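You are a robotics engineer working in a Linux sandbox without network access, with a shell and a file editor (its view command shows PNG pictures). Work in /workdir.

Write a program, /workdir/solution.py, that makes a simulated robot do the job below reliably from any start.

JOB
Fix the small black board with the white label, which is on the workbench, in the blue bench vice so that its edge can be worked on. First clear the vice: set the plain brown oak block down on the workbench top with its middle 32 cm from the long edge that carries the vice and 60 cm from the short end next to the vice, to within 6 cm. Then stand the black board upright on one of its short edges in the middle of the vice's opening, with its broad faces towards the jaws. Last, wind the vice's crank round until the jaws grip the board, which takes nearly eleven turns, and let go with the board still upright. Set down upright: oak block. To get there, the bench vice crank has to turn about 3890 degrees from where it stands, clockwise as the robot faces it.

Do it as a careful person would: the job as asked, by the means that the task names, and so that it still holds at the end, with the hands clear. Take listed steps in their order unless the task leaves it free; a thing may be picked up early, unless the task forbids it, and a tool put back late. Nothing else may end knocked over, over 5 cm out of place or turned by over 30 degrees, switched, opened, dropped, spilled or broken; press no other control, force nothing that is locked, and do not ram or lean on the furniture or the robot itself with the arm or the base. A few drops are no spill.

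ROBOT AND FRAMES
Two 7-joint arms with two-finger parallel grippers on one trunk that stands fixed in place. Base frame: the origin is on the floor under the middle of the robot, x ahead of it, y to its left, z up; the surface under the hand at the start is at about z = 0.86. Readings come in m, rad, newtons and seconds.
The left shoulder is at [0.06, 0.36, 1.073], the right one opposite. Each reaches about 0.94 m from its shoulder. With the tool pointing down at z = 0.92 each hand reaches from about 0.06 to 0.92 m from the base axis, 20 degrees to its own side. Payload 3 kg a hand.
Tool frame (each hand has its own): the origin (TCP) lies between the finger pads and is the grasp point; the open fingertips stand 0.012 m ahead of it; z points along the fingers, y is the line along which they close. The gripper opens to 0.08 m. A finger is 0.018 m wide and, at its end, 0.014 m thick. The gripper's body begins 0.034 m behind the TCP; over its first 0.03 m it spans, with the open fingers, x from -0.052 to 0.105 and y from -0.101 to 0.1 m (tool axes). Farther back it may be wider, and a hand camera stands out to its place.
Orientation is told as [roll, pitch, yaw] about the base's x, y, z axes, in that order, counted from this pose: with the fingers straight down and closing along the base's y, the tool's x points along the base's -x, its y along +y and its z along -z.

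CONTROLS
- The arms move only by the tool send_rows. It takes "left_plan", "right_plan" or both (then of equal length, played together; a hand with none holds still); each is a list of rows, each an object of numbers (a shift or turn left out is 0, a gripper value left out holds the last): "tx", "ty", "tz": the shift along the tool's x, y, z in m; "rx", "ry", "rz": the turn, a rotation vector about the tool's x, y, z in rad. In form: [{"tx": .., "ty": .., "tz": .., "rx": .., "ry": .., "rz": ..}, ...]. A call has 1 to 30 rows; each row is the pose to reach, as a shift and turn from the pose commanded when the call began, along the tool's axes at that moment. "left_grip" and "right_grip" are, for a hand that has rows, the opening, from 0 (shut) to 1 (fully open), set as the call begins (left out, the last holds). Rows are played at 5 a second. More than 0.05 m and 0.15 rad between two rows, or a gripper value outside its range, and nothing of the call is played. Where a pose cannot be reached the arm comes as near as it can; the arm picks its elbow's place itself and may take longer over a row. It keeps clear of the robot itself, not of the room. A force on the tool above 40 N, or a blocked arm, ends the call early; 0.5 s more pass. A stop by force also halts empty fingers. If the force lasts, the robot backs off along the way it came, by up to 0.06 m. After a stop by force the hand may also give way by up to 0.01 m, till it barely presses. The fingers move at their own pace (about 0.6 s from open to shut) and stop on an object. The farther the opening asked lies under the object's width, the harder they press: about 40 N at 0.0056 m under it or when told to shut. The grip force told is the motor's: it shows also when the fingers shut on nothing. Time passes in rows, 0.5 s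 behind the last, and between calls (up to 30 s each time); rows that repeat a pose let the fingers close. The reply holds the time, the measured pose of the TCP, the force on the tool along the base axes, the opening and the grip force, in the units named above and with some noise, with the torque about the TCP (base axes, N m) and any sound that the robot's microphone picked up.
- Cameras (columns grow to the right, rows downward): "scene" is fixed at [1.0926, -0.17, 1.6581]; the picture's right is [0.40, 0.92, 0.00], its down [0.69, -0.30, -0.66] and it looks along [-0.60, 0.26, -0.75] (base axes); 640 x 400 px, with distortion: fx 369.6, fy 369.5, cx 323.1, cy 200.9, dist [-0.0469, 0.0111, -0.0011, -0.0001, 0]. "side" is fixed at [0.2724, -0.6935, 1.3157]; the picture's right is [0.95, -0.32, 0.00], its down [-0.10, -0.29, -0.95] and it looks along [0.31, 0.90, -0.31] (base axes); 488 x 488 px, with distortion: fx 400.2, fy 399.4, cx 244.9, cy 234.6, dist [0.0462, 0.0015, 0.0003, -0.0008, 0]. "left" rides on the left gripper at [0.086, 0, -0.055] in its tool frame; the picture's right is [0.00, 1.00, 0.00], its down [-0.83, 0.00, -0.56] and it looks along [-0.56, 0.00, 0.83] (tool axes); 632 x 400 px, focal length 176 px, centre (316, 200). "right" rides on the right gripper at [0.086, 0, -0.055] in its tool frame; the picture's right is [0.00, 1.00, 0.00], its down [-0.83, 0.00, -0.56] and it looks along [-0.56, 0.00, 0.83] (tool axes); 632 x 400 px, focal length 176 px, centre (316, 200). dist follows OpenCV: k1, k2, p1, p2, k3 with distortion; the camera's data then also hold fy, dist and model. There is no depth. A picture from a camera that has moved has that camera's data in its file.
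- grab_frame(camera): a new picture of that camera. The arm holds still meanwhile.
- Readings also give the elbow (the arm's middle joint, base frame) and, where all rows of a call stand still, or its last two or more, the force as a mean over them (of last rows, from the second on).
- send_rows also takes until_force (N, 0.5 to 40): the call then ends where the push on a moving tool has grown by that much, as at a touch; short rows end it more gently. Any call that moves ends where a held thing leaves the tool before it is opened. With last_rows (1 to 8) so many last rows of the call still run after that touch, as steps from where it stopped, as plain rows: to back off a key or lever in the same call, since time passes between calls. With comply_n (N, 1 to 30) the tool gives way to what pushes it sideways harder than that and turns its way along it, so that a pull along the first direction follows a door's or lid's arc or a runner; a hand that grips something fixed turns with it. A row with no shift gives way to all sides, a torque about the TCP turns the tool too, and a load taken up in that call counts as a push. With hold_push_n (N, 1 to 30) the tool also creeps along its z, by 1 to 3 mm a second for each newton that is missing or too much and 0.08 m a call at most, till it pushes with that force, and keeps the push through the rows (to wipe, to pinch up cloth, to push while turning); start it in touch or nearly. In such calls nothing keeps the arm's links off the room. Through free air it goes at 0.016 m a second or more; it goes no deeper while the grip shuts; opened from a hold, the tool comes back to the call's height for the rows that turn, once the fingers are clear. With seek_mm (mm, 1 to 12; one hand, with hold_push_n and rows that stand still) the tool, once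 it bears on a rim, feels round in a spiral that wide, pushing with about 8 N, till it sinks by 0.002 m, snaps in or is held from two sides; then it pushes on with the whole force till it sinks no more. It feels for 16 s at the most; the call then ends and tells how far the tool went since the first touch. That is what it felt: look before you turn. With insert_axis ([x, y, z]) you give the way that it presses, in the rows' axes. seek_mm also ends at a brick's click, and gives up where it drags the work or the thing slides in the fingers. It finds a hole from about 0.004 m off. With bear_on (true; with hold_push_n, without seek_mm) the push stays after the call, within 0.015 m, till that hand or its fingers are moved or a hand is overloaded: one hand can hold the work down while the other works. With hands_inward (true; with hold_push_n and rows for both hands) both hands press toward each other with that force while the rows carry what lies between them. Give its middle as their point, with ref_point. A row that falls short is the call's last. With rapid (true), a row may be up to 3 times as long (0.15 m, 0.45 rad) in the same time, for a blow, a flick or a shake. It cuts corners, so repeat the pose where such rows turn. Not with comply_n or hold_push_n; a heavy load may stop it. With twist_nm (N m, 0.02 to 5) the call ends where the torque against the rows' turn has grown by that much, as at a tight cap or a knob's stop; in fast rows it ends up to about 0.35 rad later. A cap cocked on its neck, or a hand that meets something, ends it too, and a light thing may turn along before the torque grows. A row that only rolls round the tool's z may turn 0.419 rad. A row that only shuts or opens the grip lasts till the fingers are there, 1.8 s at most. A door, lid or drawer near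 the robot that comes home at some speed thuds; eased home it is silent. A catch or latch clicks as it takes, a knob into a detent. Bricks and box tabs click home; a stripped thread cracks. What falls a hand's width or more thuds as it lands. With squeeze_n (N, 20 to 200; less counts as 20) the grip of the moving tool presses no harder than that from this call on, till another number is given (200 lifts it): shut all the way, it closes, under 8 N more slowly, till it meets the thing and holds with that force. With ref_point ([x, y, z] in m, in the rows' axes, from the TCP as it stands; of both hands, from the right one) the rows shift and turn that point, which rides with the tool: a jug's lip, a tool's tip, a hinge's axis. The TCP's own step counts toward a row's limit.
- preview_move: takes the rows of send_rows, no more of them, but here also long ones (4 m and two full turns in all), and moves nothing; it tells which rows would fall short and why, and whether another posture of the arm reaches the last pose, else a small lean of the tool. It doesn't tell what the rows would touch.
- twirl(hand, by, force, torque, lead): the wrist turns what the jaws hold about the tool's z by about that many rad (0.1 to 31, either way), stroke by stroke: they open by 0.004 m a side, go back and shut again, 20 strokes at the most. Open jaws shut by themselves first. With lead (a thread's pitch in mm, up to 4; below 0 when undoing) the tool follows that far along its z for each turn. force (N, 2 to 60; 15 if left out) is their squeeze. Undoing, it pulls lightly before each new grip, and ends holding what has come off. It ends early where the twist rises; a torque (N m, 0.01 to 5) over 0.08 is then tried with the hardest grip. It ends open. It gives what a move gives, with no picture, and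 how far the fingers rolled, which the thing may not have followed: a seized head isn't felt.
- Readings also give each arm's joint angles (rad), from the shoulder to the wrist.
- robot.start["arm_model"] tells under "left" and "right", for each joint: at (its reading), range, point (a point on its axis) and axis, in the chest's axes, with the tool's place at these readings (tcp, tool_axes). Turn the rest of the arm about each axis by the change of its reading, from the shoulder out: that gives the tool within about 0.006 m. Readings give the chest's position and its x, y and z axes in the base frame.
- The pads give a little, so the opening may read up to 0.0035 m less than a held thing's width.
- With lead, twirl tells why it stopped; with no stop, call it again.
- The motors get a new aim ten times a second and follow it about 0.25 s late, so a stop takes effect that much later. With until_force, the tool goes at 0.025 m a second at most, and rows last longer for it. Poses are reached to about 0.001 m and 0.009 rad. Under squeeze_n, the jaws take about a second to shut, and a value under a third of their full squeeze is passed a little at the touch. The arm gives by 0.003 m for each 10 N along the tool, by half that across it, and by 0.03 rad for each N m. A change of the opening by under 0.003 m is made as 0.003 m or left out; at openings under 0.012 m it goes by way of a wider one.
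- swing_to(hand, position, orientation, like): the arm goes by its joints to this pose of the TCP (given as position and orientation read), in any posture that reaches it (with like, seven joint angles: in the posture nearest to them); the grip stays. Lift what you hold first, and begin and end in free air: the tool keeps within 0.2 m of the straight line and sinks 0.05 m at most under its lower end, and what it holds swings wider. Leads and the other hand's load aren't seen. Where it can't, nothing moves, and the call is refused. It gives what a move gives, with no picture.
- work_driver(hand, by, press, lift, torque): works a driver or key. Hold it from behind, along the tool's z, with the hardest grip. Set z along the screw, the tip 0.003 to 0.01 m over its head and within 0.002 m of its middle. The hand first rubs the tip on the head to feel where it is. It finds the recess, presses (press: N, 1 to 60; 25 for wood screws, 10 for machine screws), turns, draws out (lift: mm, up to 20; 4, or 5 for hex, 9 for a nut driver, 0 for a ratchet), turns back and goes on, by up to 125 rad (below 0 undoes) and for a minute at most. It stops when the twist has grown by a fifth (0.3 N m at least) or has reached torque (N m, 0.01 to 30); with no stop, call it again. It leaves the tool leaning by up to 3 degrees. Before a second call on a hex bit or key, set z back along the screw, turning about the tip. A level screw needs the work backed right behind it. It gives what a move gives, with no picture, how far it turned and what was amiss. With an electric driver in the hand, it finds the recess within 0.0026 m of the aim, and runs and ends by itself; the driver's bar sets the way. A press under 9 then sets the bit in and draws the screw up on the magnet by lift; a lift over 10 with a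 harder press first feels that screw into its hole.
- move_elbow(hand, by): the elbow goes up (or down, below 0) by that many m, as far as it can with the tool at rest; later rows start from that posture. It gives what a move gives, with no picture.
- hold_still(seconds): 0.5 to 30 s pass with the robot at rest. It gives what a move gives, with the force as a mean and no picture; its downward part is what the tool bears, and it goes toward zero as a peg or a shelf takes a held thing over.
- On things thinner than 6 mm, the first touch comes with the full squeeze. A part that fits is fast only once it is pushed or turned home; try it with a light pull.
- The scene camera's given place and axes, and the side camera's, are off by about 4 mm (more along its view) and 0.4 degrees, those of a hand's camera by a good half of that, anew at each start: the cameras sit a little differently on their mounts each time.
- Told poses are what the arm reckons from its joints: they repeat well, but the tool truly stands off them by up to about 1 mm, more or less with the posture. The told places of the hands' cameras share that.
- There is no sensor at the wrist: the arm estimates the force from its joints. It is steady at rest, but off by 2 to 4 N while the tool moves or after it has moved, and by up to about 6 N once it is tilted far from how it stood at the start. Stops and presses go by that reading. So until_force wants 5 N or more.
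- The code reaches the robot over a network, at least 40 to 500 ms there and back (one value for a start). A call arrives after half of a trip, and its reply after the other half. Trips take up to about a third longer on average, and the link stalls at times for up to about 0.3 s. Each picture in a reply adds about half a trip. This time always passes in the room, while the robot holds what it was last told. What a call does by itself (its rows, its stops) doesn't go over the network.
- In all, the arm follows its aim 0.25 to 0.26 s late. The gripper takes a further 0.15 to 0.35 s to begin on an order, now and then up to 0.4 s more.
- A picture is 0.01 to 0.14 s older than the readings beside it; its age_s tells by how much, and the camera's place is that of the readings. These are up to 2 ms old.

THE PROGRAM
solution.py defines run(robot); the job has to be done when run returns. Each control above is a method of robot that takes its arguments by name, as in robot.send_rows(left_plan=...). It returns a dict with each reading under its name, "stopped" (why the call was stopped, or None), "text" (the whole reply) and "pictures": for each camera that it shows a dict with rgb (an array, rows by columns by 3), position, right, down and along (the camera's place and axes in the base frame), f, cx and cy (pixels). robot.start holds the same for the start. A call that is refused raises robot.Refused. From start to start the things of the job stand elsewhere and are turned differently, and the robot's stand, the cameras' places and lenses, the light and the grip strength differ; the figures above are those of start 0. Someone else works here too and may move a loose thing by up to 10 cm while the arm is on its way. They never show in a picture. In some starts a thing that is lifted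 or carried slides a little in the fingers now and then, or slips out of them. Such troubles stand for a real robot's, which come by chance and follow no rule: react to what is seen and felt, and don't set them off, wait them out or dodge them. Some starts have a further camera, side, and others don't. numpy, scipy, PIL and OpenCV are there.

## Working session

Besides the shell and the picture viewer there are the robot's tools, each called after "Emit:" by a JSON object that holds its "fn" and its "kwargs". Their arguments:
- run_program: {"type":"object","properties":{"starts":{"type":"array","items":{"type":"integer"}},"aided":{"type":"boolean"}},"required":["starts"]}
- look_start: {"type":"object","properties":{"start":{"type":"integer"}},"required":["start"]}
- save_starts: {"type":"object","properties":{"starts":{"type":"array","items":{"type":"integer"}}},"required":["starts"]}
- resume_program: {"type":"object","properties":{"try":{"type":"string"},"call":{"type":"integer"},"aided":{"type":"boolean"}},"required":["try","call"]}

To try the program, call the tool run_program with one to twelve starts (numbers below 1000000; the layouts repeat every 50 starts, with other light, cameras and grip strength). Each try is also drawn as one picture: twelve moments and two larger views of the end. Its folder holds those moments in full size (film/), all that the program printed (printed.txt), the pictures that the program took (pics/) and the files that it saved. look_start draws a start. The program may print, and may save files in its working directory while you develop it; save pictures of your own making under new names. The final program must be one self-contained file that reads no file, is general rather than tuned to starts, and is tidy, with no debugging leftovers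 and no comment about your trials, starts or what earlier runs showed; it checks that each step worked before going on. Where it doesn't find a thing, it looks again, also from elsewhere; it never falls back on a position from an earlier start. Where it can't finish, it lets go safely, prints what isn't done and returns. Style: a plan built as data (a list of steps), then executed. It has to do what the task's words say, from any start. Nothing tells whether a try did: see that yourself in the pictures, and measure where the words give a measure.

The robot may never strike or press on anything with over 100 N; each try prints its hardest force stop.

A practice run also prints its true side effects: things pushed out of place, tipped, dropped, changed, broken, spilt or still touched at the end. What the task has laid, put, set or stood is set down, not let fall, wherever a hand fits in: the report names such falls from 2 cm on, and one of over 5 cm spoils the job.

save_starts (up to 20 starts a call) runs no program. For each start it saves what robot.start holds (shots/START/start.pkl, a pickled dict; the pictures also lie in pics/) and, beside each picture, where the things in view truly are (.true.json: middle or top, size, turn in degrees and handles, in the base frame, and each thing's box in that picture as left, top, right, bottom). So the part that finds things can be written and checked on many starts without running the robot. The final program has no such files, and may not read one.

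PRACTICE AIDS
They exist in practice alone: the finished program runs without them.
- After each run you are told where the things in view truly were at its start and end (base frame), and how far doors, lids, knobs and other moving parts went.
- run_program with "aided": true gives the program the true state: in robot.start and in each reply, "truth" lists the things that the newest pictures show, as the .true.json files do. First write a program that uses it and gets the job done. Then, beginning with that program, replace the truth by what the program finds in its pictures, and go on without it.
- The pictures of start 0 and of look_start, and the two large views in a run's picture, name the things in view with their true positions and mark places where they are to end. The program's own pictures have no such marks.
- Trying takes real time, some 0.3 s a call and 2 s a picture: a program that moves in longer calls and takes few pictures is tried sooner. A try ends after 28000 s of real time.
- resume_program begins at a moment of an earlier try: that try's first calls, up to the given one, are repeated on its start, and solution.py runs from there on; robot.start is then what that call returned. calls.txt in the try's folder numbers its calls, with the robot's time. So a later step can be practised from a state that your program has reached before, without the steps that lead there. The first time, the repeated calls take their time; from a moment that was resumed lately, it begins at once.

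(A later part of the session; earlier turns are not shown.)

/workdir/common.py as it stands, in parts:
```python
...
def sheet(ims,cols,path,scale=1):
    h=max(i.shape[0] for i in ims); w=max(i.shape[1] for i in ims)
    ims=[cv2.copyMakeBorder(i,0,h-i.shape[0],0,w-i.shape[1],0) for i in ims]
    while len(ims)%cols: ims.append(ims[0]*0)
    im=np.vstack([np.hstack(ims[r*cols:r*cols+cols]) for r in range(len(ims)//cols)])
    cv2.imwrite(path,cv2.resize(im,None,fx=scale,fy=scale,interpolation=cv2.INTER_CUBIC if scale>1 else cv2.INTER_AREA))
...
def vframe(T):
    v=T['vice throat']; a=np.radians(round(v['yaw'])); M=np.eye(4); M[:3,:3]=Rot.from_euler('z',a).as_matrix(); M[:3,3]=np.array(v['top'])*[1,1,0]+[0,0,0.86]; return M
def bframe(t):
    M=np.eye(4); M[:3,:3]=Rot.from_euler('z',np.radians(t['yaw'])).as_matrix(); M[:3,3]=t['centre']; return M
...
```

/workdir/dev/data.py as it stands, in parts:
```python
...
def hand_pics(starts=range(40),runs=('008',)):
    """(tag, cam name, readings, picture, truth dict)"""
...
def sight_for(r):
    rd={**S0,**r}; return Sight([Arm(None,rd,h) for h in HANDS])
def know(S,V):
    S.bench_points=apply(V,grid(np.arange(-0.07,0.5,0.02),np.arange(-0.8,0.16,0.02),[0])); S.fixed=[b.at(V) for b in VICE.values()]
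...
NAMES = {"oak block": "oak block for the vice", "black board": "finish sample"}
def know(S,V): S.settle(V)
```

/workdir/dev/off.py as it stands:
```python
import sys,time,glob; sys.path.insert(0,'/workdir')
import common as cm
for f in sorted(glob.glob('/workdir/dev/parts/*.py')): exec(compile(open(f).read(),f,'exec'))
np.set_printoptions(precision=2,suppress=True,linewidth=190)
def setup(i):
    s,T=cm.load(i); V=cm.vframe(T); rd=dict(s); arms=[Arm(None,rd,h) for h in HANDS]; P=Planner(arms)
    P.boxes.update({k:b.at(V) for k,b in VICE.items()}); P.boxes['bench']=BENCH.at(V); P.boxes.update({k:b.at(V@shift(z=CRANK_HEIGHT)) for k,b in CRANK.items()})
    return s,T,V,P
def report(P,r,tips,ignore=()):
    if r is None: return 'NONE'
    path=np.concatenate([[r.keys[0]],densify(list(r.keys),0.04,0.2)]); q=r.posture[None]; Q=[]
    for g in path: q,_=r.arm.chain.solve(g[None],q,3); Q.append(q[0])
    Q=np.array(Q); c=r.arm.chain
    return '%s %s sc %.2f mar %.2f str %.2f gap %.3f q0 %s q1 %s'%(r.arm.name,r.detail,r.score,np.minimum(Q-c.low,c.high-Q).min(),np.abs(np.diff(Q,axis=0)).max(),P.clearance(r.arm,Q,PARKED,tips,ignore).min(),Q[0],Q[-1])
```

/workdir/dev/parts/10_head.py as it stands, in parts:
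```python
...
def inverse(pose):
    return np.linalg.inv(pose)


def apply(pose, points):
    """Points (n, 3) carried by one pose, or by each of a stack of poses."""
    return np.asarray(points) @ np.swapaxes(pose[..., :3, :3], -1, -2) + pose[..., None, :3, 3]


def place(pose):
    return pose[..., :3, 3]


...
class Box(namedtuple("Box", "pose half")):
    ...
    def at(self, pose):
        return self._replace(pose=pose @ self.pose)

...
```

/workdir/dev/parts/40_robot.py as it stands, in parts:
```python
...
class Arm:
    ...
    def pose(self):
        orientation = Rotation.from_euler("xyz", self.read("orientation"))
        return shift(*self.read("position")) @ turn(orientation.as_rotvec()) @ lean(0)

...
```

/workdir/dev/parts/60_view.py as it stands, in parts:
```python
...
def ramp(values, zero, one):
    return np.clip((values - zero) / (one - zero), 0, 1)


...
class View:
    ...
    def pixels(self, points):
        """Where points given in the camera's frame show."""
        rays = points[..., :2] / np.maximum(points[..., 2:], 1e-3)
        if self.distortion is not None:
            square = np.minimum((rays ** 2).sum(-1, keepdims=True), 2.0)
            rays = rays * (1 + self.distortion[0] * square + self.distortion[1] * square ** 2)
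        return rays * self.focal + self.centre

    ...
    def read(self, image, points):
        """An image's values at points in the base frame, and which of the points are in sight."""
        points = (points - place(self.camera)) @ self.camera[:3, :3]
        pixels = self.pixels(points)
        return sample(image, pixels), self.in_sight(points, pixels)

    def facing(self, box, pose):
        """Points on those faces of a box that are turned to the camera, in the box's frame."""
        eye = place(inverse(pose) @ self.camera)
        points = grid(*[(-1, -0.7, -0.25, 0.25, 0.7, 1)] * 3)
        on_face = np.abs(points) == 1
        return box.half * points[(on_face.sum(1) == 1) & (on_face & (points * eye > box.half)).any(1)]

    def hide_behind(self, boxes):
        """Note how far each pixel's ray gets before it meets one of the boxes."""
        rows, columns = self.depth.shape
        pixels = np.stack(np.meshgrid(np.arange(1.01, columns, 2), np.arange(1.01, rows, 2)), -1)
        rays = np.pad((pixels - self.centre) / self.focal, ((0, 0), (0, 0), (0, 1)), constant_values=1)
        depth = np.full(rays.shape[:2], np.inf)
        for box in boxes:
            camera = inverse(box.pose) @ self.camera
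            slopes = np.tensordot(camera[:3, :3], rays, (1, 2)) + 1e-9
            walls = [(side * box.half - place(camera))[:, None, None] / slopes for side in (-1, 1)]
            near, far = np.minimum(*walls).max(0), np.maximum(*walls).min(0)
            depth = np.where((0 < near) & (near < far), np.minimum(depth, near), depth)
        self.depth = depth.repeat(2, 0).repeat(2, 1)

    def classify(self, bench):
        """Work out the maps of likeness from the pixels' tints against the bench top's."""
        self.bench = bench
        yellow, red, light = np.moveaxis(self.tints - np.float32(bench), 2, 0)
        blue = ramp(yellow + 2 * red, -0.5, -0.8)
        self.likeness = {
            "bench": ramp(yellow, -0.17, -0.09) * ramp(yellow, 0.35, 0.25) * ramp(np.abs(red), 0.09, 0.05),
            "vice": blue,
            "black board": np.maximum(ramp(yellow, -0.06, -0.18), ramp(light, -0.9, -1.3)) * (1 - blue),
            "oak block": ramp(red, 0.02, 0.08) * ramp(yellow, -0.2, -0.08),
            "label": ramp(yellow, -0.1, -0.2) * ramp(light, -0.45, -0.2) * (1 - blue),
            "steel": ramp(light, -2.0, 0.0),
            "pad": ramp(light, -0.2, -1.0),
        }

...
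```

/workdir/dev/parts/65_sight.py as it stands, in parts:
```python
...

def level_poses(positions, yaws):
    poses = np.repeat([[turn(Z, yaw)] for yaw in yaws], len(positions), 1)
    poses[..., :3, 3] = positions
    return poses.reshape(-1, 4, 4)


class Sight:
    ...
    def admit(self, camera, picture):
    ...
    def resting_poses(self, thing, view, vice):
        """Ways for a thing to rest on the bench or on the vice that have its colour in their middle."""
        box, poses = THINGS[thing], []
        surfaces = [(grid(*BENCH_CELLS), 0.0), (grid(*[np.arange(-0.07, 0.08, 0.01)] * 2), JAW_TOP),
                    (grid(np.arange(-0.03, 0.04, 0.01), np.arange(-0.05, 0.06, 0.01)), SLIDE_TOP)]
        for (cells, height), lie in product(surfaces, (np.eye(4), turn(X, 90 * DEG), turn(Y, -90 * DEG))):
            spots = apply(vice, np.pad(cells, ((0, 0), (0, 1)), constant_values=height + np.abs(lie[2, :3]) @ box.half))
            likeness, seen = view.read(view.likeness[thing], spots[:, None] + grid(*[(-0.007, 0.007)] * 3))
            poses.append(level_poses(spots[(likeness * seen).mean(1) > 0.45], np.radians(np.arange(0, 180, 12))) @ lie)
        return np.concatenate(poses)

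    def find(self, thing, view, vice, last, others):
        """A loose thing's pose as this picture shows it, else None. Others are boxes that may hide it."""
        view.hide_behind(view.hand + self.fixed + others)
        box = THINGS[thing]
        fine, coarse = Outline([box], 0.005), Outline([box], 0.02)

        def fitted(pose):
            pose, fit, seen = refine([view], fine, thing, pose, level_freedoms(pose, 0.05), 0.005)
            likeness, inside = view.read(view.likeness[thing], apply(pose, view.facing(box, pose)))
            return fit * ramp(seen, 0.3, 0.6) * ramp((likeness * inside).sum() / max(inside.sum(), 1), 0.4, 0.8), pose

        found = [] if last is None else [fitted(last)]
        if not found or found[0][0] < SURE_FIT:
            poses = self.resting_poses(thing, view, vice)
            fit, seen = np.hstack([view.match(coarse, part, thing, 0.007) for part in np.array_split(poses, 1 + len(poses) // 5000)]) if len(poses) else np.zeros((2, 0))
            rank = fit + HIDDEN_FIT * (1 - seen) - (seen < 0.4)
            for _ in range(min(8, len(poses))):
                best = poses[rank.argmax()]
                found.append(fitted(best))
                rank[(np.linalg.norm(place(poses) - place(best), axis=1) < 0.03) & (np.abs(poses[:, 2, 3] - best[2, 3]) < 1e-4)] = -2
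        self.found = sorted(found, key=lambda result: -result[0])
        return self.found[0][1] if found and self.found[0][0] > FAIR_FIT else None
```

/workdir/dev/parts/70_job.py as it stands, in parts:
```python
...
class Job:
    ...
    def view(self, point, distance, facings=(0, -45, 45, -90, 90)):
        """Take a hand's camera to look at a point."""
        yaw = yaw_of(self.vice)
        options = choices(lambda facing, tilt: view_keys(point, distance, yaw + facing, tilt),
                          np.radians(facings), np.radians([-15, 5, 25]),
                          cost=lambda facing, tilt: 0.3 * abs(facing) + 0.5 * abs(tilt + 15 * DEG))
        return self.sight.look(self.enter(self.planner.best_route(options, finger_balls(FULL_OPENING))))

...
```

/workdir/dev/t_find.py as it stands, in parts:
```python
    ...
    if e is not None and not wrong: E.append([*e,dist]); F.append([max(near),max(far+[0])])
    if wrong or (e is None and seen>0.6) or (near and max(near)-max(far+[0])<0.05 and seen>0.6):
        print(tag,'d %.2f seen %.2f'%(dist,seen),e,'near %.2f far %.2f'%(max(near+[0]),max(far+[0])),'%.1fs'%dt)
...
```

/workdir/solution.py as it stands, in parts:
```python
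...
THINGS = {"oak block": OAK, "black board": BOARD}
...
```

View /workdir/v/a.png

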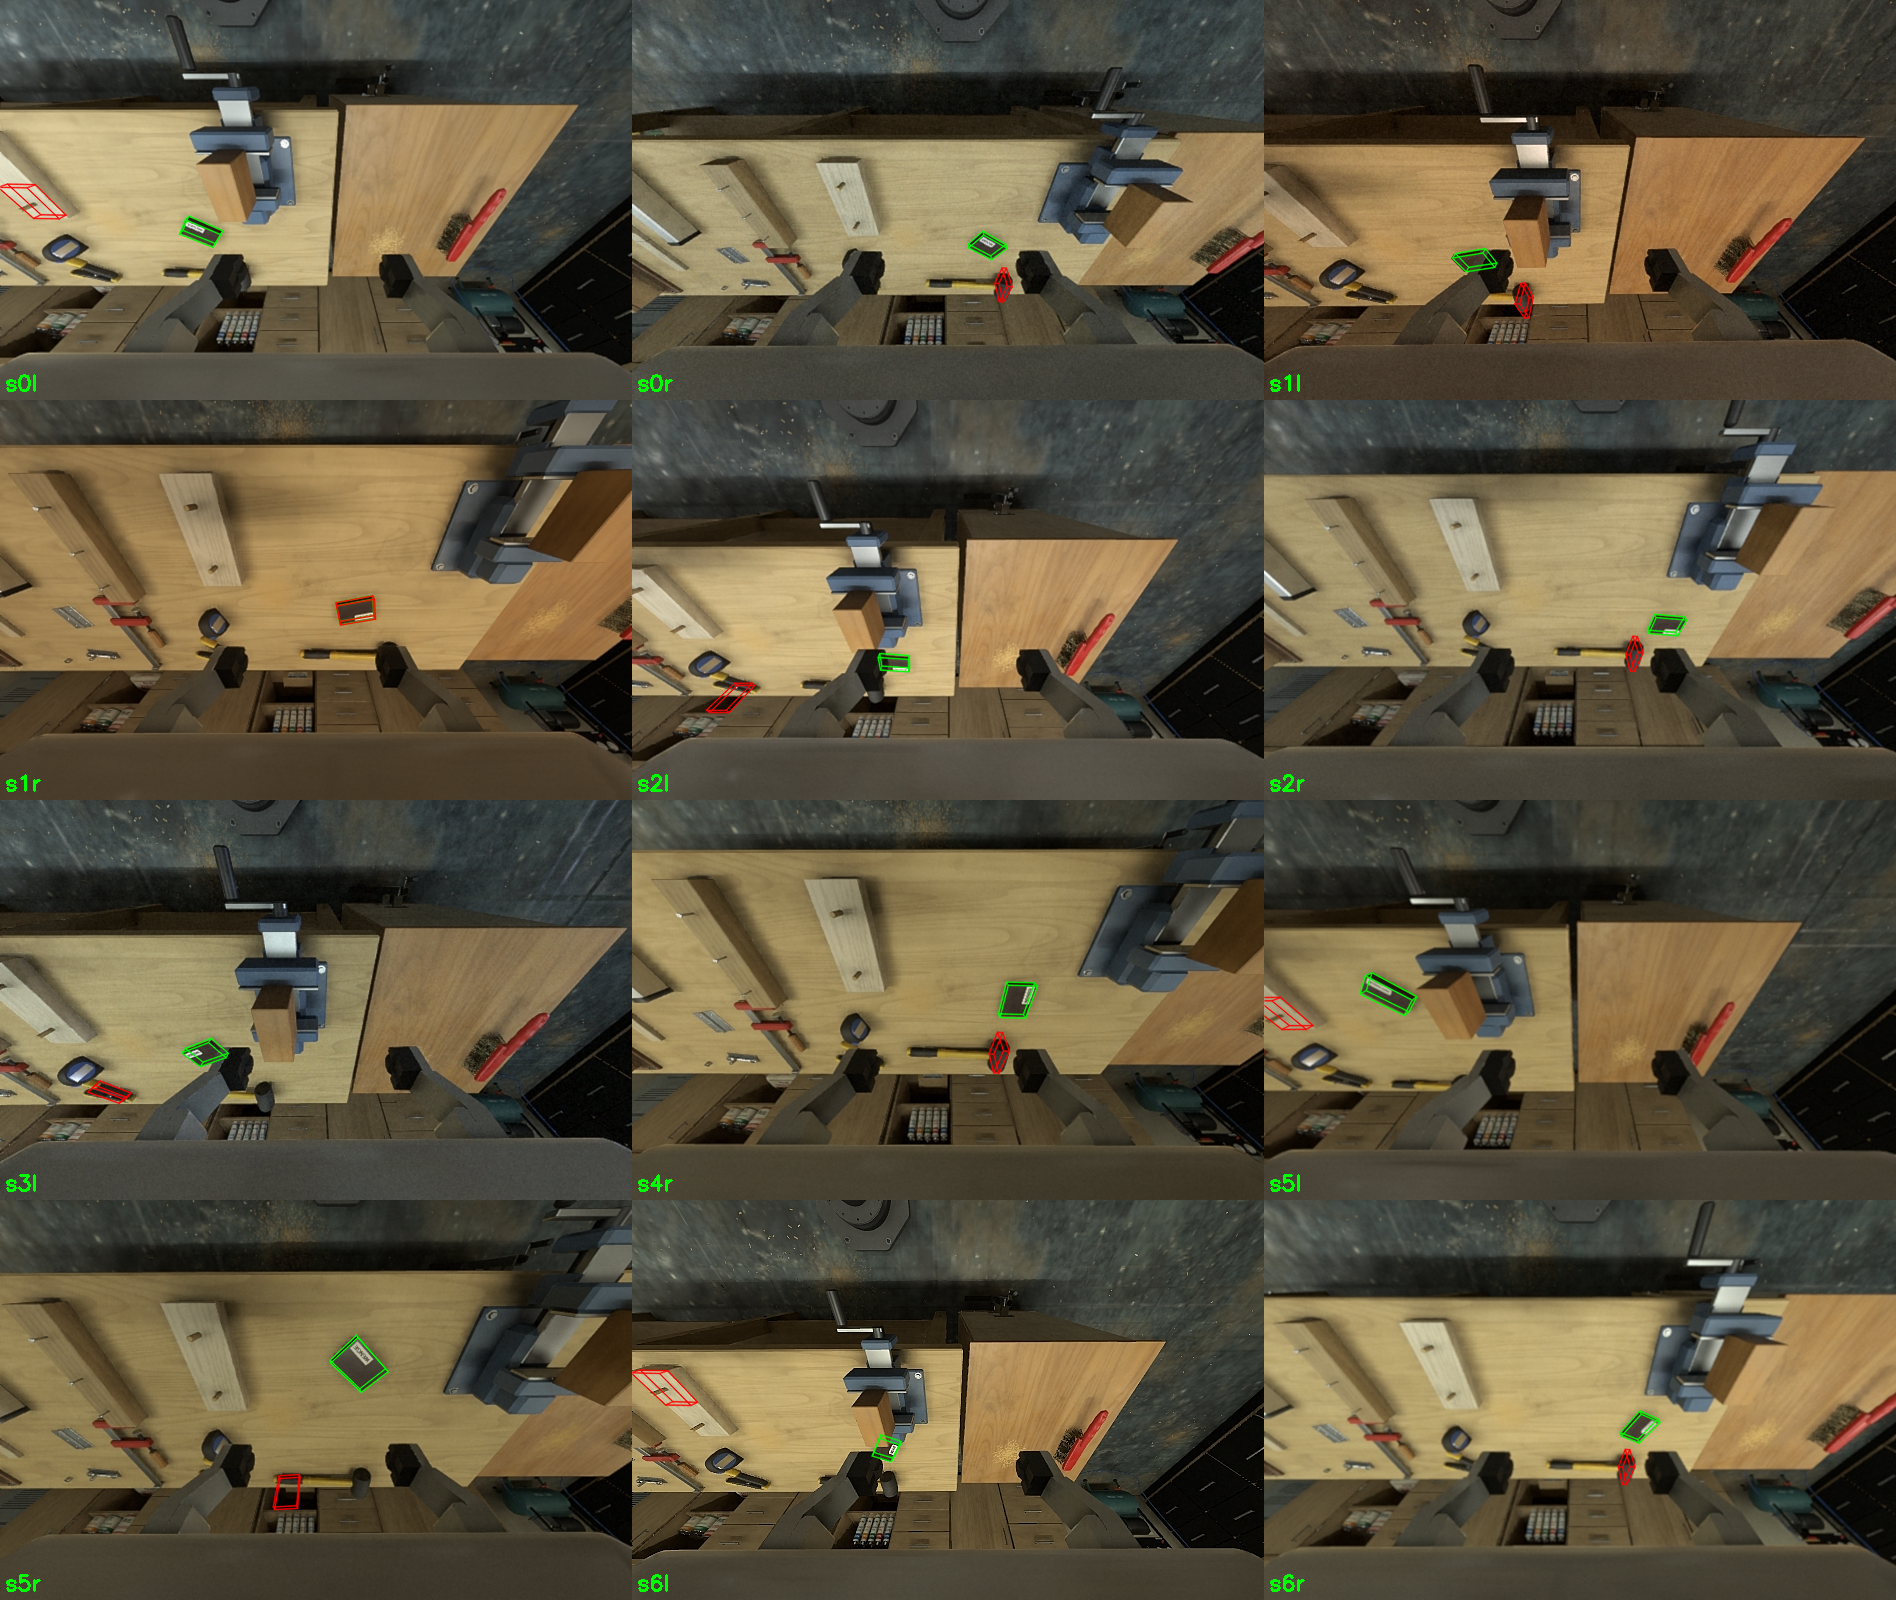

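```bash
cd /workdir && cat > dev/t_map.py <<'E'
import sys; sys.path.insert(0,'dev')
from data import *
thing=sys.argv[1]; want=sys.argv[2:]; ims=[]
for tag,h,r,p,T in hand_pics(range(40),('0',)if 0 else ('008','009','01')):
    if not any(tag==w or ('/' in w and tag.startswith(w)) for w in want): continue
    V=cm.vframe(T); S=sight_for(r); know(S,V); v=S.admit(h,p); t=T[NAMES[thing]]
    c=v.pixels(apply(inverse(v.camera),[t['centre']]))[0].astype(int); R=int(np.clip(16/np.linalg.norm(t['centre']-p['position']),30,110)); o=np.clip(c-R,0,np.array([632,400])-2*R)
    sl=np.s_[o[1]:o[1]+2*R,o[0]:o[0]+2*R]; d=v.tints-v.bench
    g=lambda a: cv2.cvtColor((255*np.clip(a,0,1)).astype(np.uint8),cv2.COLOR_GRAY2BGR)
    for im in (cm.bgr(p),g(v.likeness[thing]),g(0.5+d[...,0]),g(0.5+2*d[...,1]),g(1+d[...,2]/2.5)): ims.append(cv2.resize(im[sl],(200,200),interpolation=cv2.INTER_NEAREST))
    cv2.putText(ims[-5],tag[:9],(3,15),0,0.5,(0,255,0),1)
    q,_=v.read(d.astype(np.float32),apply(cm.bframe(t),v.facing(THINGS[thing],cm.bframe(t)))); print(tag,v.bench,np.percentile(q,[15,50,85],axis=0).T.round(2).tolist())
cm.sheet(ims,10,'v/a.png',1)
E
python dev/t_map.py "black board" s0r s4r s5r s6r 008_8/08 008_9/03 008_30/06 008_7/07
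```

```text
s0r [0.33 0.08 5.11] [[-0.2, -0.03, 0.02], [-0.01, 0.01, 0.04], [-0.98, -0.85, -0.47]]
s4r [0.47 0.12 4.97] [[-0.22, -0.02, 0.06], [0.01, 0.04, 0.06], [-1.14, -0.94, -0.51]]
s5r [0.49 0.13 4.88] [[-0.3, -0.15, -0.03], [-0.05, -0.02, 0.01], [-0.9, -0.67, -0.42]]
s6r [0.44 0.11 5.17] [[-0.21, -0.06, -0.01], [-0.0, 0.02, 0.04], [-0.92, -0.75, -0.41]]
008_30/06_left_confirm [0.39 0.1  5.24] [[-0.29, -0.2, -0.13], [-0.08, -0.05, 0.02], [-1.15, -0.47, -0.34]]
008_7/07_left_slide_board [0.4  0.07 5.  ] [[-0.24, 0.0, 0.09], [-0.01, 0.04, 0.08], [-1.21, -1.04, -0.85]]
008_8/08_right_confirm [0.4  0.09 4.88] [[-0.22, -0.12, 0.04], [-0.0, 0.04, 0.07], [-1.37, -0.97, -0.81]]
008_9/03_right_view [0.33 0.04 5.07] [[-0.21, -0.06, -0.03], [0.01, 0.02, 0.04], [-1.14, -0.87, -0.72]]
```

View /workdir/v/a.png

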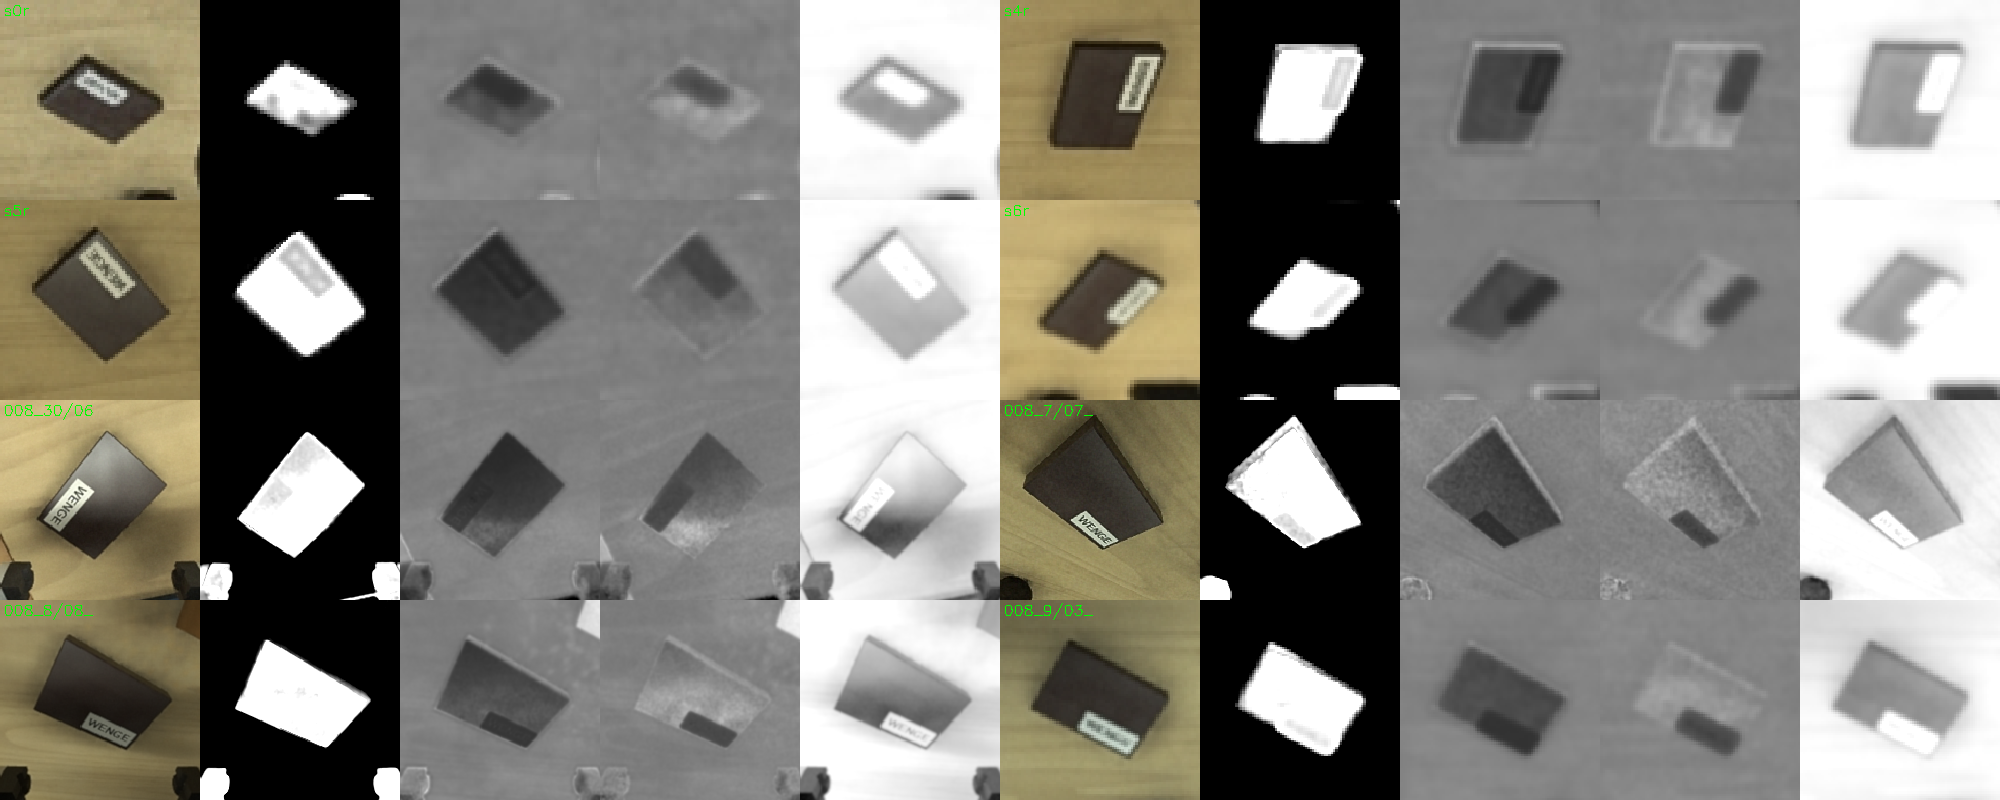

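```bash
cd /workdir && python - <<'E'
p='/workdir/dev/parts/60_view.py'; s=open(p).read()
a=s.index('    def facing('); b=s.index('    def hide_behind(')
s=s[:a]+'''    def share(self, kind, box):
        """How much of what shows of a box has the likeness of that kind."""
        corners = self.pixels(apply(inverse(self.camera), box.corners()))
        mask = cv2.fillConvexPoly(np.zeros(self.depth.shape, np.uint8), cv2.convexHull(corners.astype(np.int32)), 1)
        mask = (cv2.erode(mask, None) > 0) & (self.depth > (inverse(self.camera) @ box.pose)[2, 3])
        return self.likeness[kind][mask].mean() if mask.any() else 0.0

'''+s[b:]
s=s.replace('''"black board": np.maximum(ramp(yellow, -0.06, -0.18), ramp(light, -0.9, -1.3)) * (1 - blue),''','''"black board": ramp(yellow + 0.2 * np.minimum(light, 0), -0.09, -0.21) * (1 - blue) * ramp(red, 0.2, 0.13),
            "dark": ramp(light, -0.05, -0.3),''')
s=s.replace('''"label": ramp(yellow, -0.1, -0.2) * ramp(light, -0.45, -0.2) * (1 - blue),''','''"label": ramp(yellow, -0.1, -0.2) * ramp(light, -0.5, -0.25),''')
open(p,'w').write(s)
p='/workdir/dev/parts/65_sight.py'; s=open(p).read()
a=s.index('            likeness, inside = view.read'); b=s.index('        found = [] if last')
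s=s[:a]+'''            score = fit * ramp(seen, 0.3, 0.6) * ramp(view.share(thing, box.at(pose)), 0.5, 0.85)
            if thing == "black board":
                score *= ramp(view.share("dark", box.at(pose)), 0.2, 0.5)
                score *= 0.85 + 0.15 * ramp(view.share("label", box.at(pose)), 0.02, 0.07)
            return score * (1 if abs(pose[2, 2]) > 0.9 else 0.9), pose

'''+s[b:]
s=s.replace('''            poses.append(level_poses(spots[(likeness * seen).mean(1) > 0.45]''','''            likeness[np.linalg.norm(spots - place(view.camera), axis=1) > 0.55] = 0
            poses.append(level_poses(spots[(likeness * seen).mean(1) > 0.45]''')
open(p,'w').write(s)
E
sed -i 's/if wrong or (e is None and seen>0.6) or (near and max(near)-max(far+\[0\])<0.05 and seen>0.6):/if wrong or (e is None and seen>0.6 and dist<0.53):/' dev/t_find.py
export OMP_NUM_THREADS=1 OPENBLAS_NUM_THREADS=1; (python dev/t_find.py "black board" s 008 > /tmp/a.txt 2>&1 & python dev/t_find.py "oak block" s 008 > /tmp/b.txt 2>&1; wait); wc -l /tmp/a.txt /tmp/b.txt; tail -30 /tmp/a.txt;  tail -24 /tmp/b.txt
```

```text
   9 /tmp/a.txt
  22 /tmp/b.txt
  31 total
s16r d 0.56 seen 1.00 [  1.05 -27.49  27.     1.66] near 0.00 far 0.47 0.4s
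s23r d 0.44 seen 1.00 None near 0.00 far 0.14 0.4s
s36r d 0.39 seen 1.00 None near 0.00 far 0.04 0.4s
008_30/05_right_move_oak d 0.54 seen 0.11 [-705.65  270.      0.    -82.74] near 0.00 far 0.64 0.4s
008_7/13_right_stand_board d 0.16 seen 0.70 None near 0.43 far 0.28 0.4s
87 fits [0.45 0.59 0.75 0.85] rivals [0.36 0.52 0.67]
0 0.22 37 rms [0.77 0.95 1.07 0.47] max [2.54 3.11 4.3  1.34]
0.22 0.45 20 rms [1.7  0.96 0.   0.69] max [4.09 1.82 0.   1.88]
0.45 2 30 rms [1.98 2.5  0.   1.04] max [6.13 4.87 0.   3.06]
s0r d 0.46 seen 1.00 None near 0.41 far 0.34 0.4s
s6r d 0.39 seen 1.00 None near 0.41 far 0.36 0.4s
s7r d 0.42 seen 1.00 None near 0.44 far 0.38 0.4s
s12r d 0.52 seen 1.00 None near 0.45 far 0.35 0.3s
s13r d 0.44 seen 0.59 [-46.62  67.52  20.    -7.05] near 0.00 far 0.57 0.3s
s16r d 0.47 seen 1.00 None near 0.42 far 0.27 0.4s
s17r d 0.46 seen 0.60 [-77.98  78.2    0.    89.56] near 0.30 far 0.62 0.3s
s22r d 0.44 seen 0.85 None near 0.43 far 0.39 0.4s
s25r d 0.45 seen 1.00 None near 0.40 far 0.26 0.4s
s27r d 0.41 seen 0.96 None near 0.41 far 0.36 0.4s
s31r d 0.43 seen 0.79 None near 0.40 far 0.36 0.4s
s32r d 0.37 seen 1.00 None near 0.41 far 0.31 0.4s
s33r d 0.45 seen 1.00 None near 0.35 far 0.30 0.4s
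s35r d 0.47 seen 1.00 None near 0.41 far 0.33 0.4s
008_14/10_right_confirm d 0.27 seen 0.00 [ 12.83 602.62   0.   -81.75] near 0.00 far 0.50 0.3s
008_14/17_right_stand_board d 0.58 seen 1.00 [-8.03  8.87  0.   38.51] near 0.53 far 0.37 0.4s
008_30/17_right_stand_board d 0.58 seen 1.00 [-9.44  7.3   0.   35.39] near 0.57 far 0.40 0.3s
008_7/06_left_confirm d 0.35 seen 0.43 [ 33.09 -28.86   0.   -82.76] near 0.22 far 0.58 0.3s
92 fits [0.46 0.52 0.71 0.81] rivals [0.46 0.57 0.68]
0 0.22 24 rms [2.11 0.68 0.   0.34] max [5.39 1.44 0.   0.74]
0.22 0.45 58 rms [2.3  1.95 0.98 1.22] max [11.02 10.47  7.5   3.68]
0.45 2 10 rms [2.7  4.14 0.   2.76] max [4.51 7.67 0.   6.46]
```

View /workdir/v/b.png

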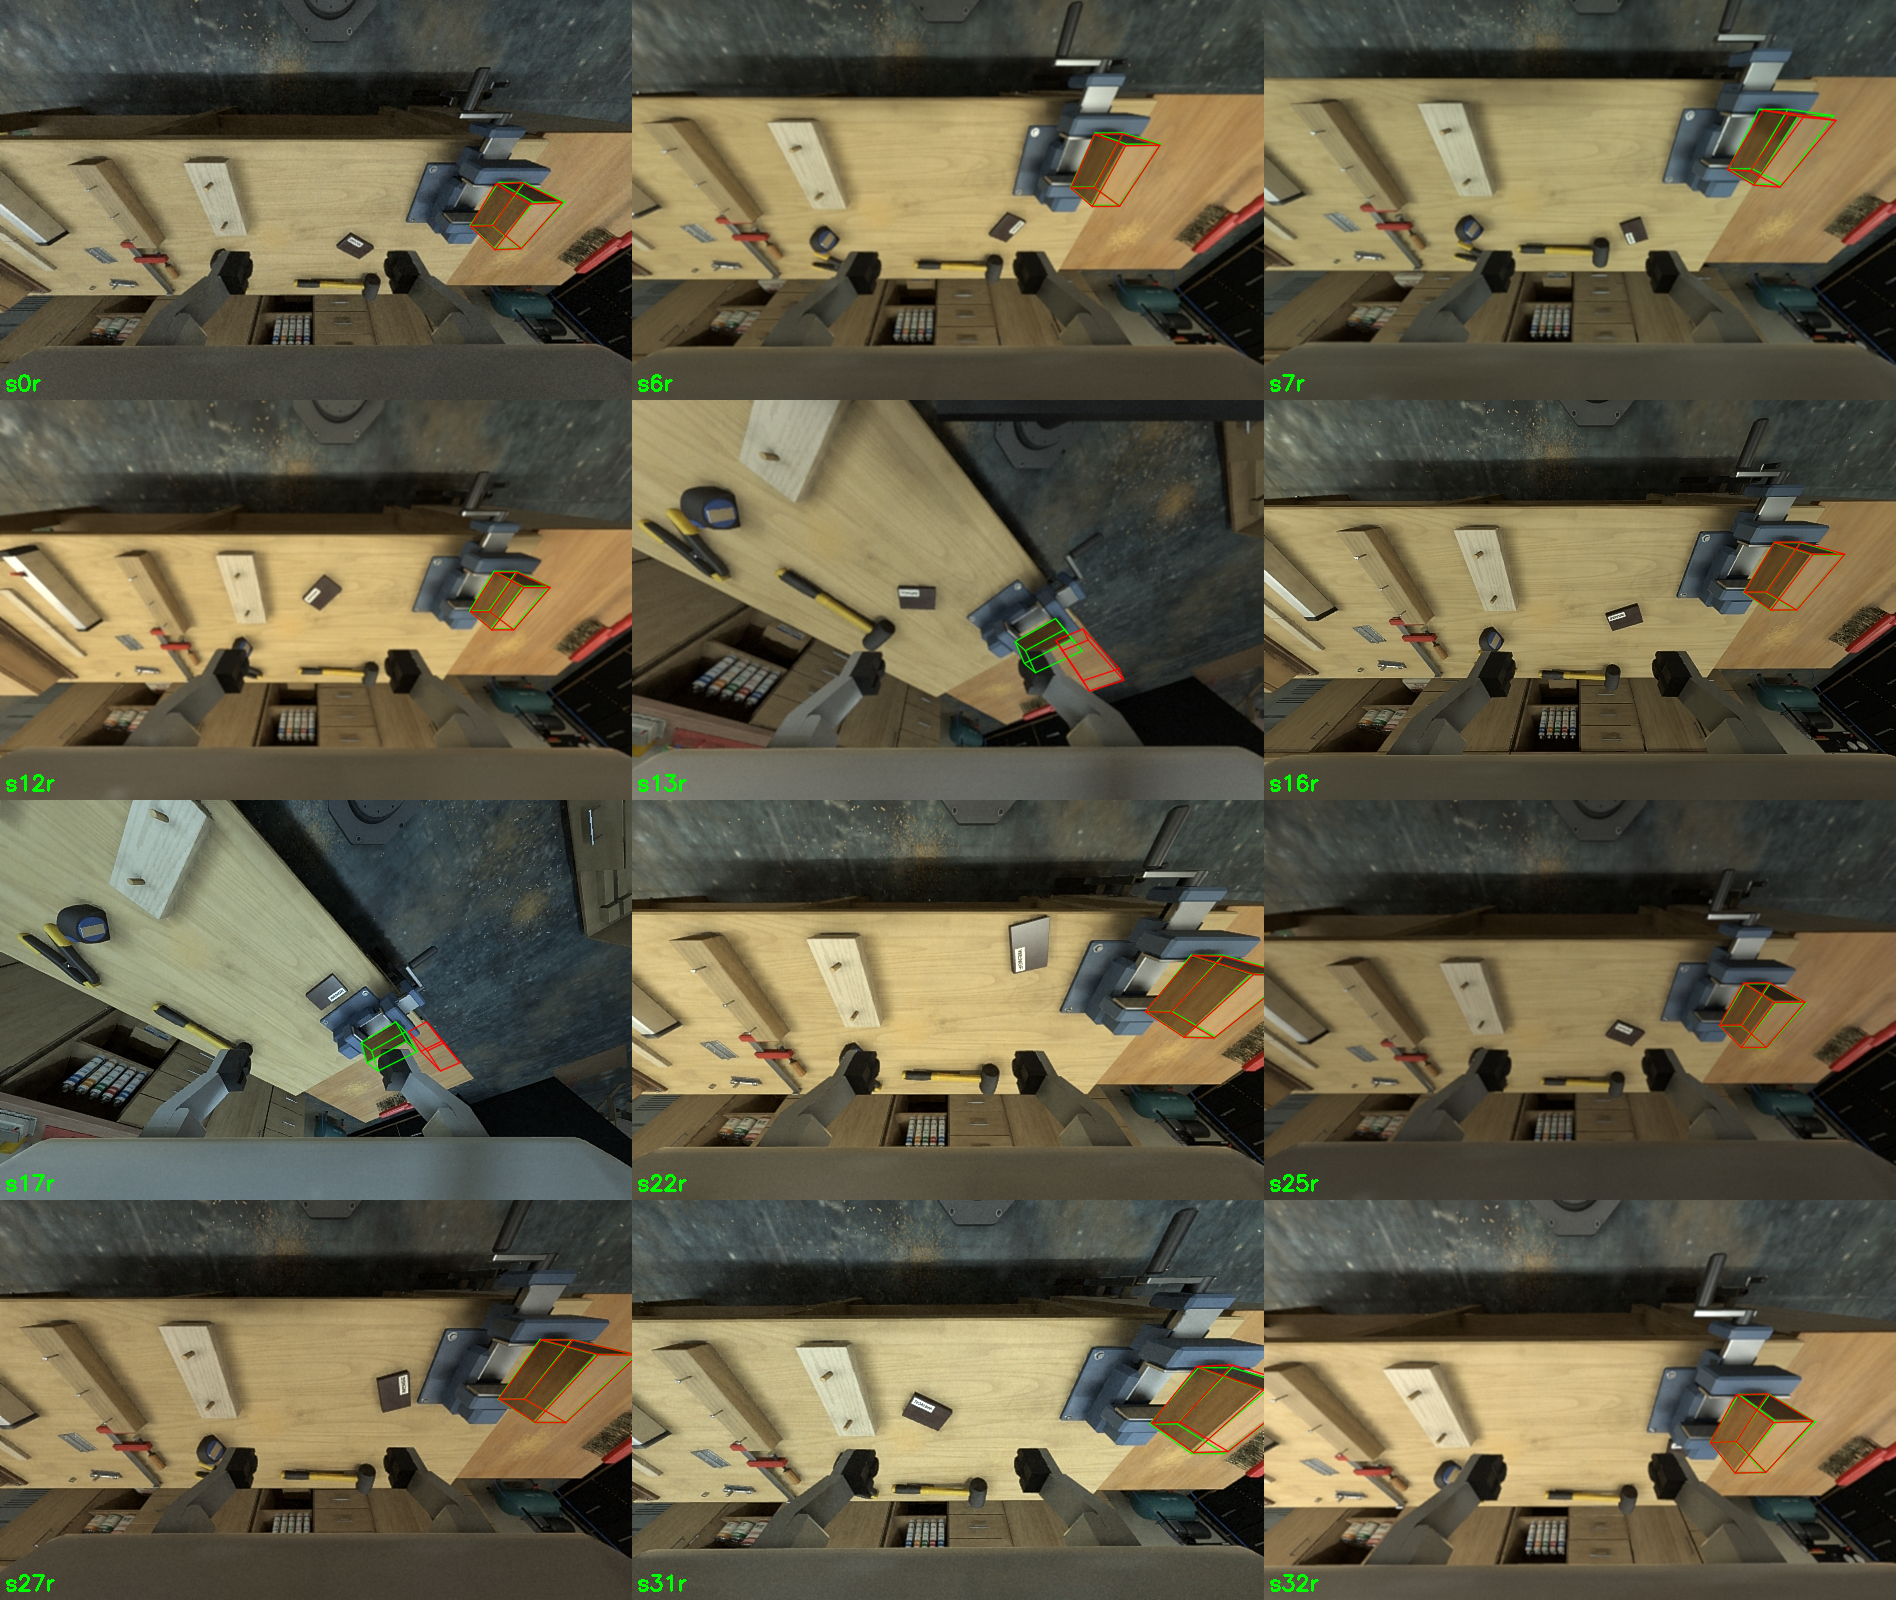

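```bash
cd /workdir && python dev/t_map.py "black board" s23r s36r 008_7/13 008_0/13 && cp v/a.png v/c.png && OMP_NUM_THREADS=1 python dev/t_find.py "black board" - 008_start30 008_start7 && python - <<'E'
import cv2,common as cm
a=cv2.imread('v/a.png'); c=cv2.imread('v/c.png'); cm.sheet([c,a],1,'v/a.png',0.9)
E
```

```text
Traceback (most recent call last):
  File "/workdir/dev/t_map.py", line 12, in <module>
    q,_=v.read(d.astype(np.float32),apply(cm.bframe(t),v.facing(THINGS[thing],cm.bframe(t)))); print(tag,v.bench,np.percentile(q,[15,50,85],axis=0).T.round(2).tolist())
                                                       ^^^^^^^^
AttributeError: 'View' object has no attribute 'facing'
```

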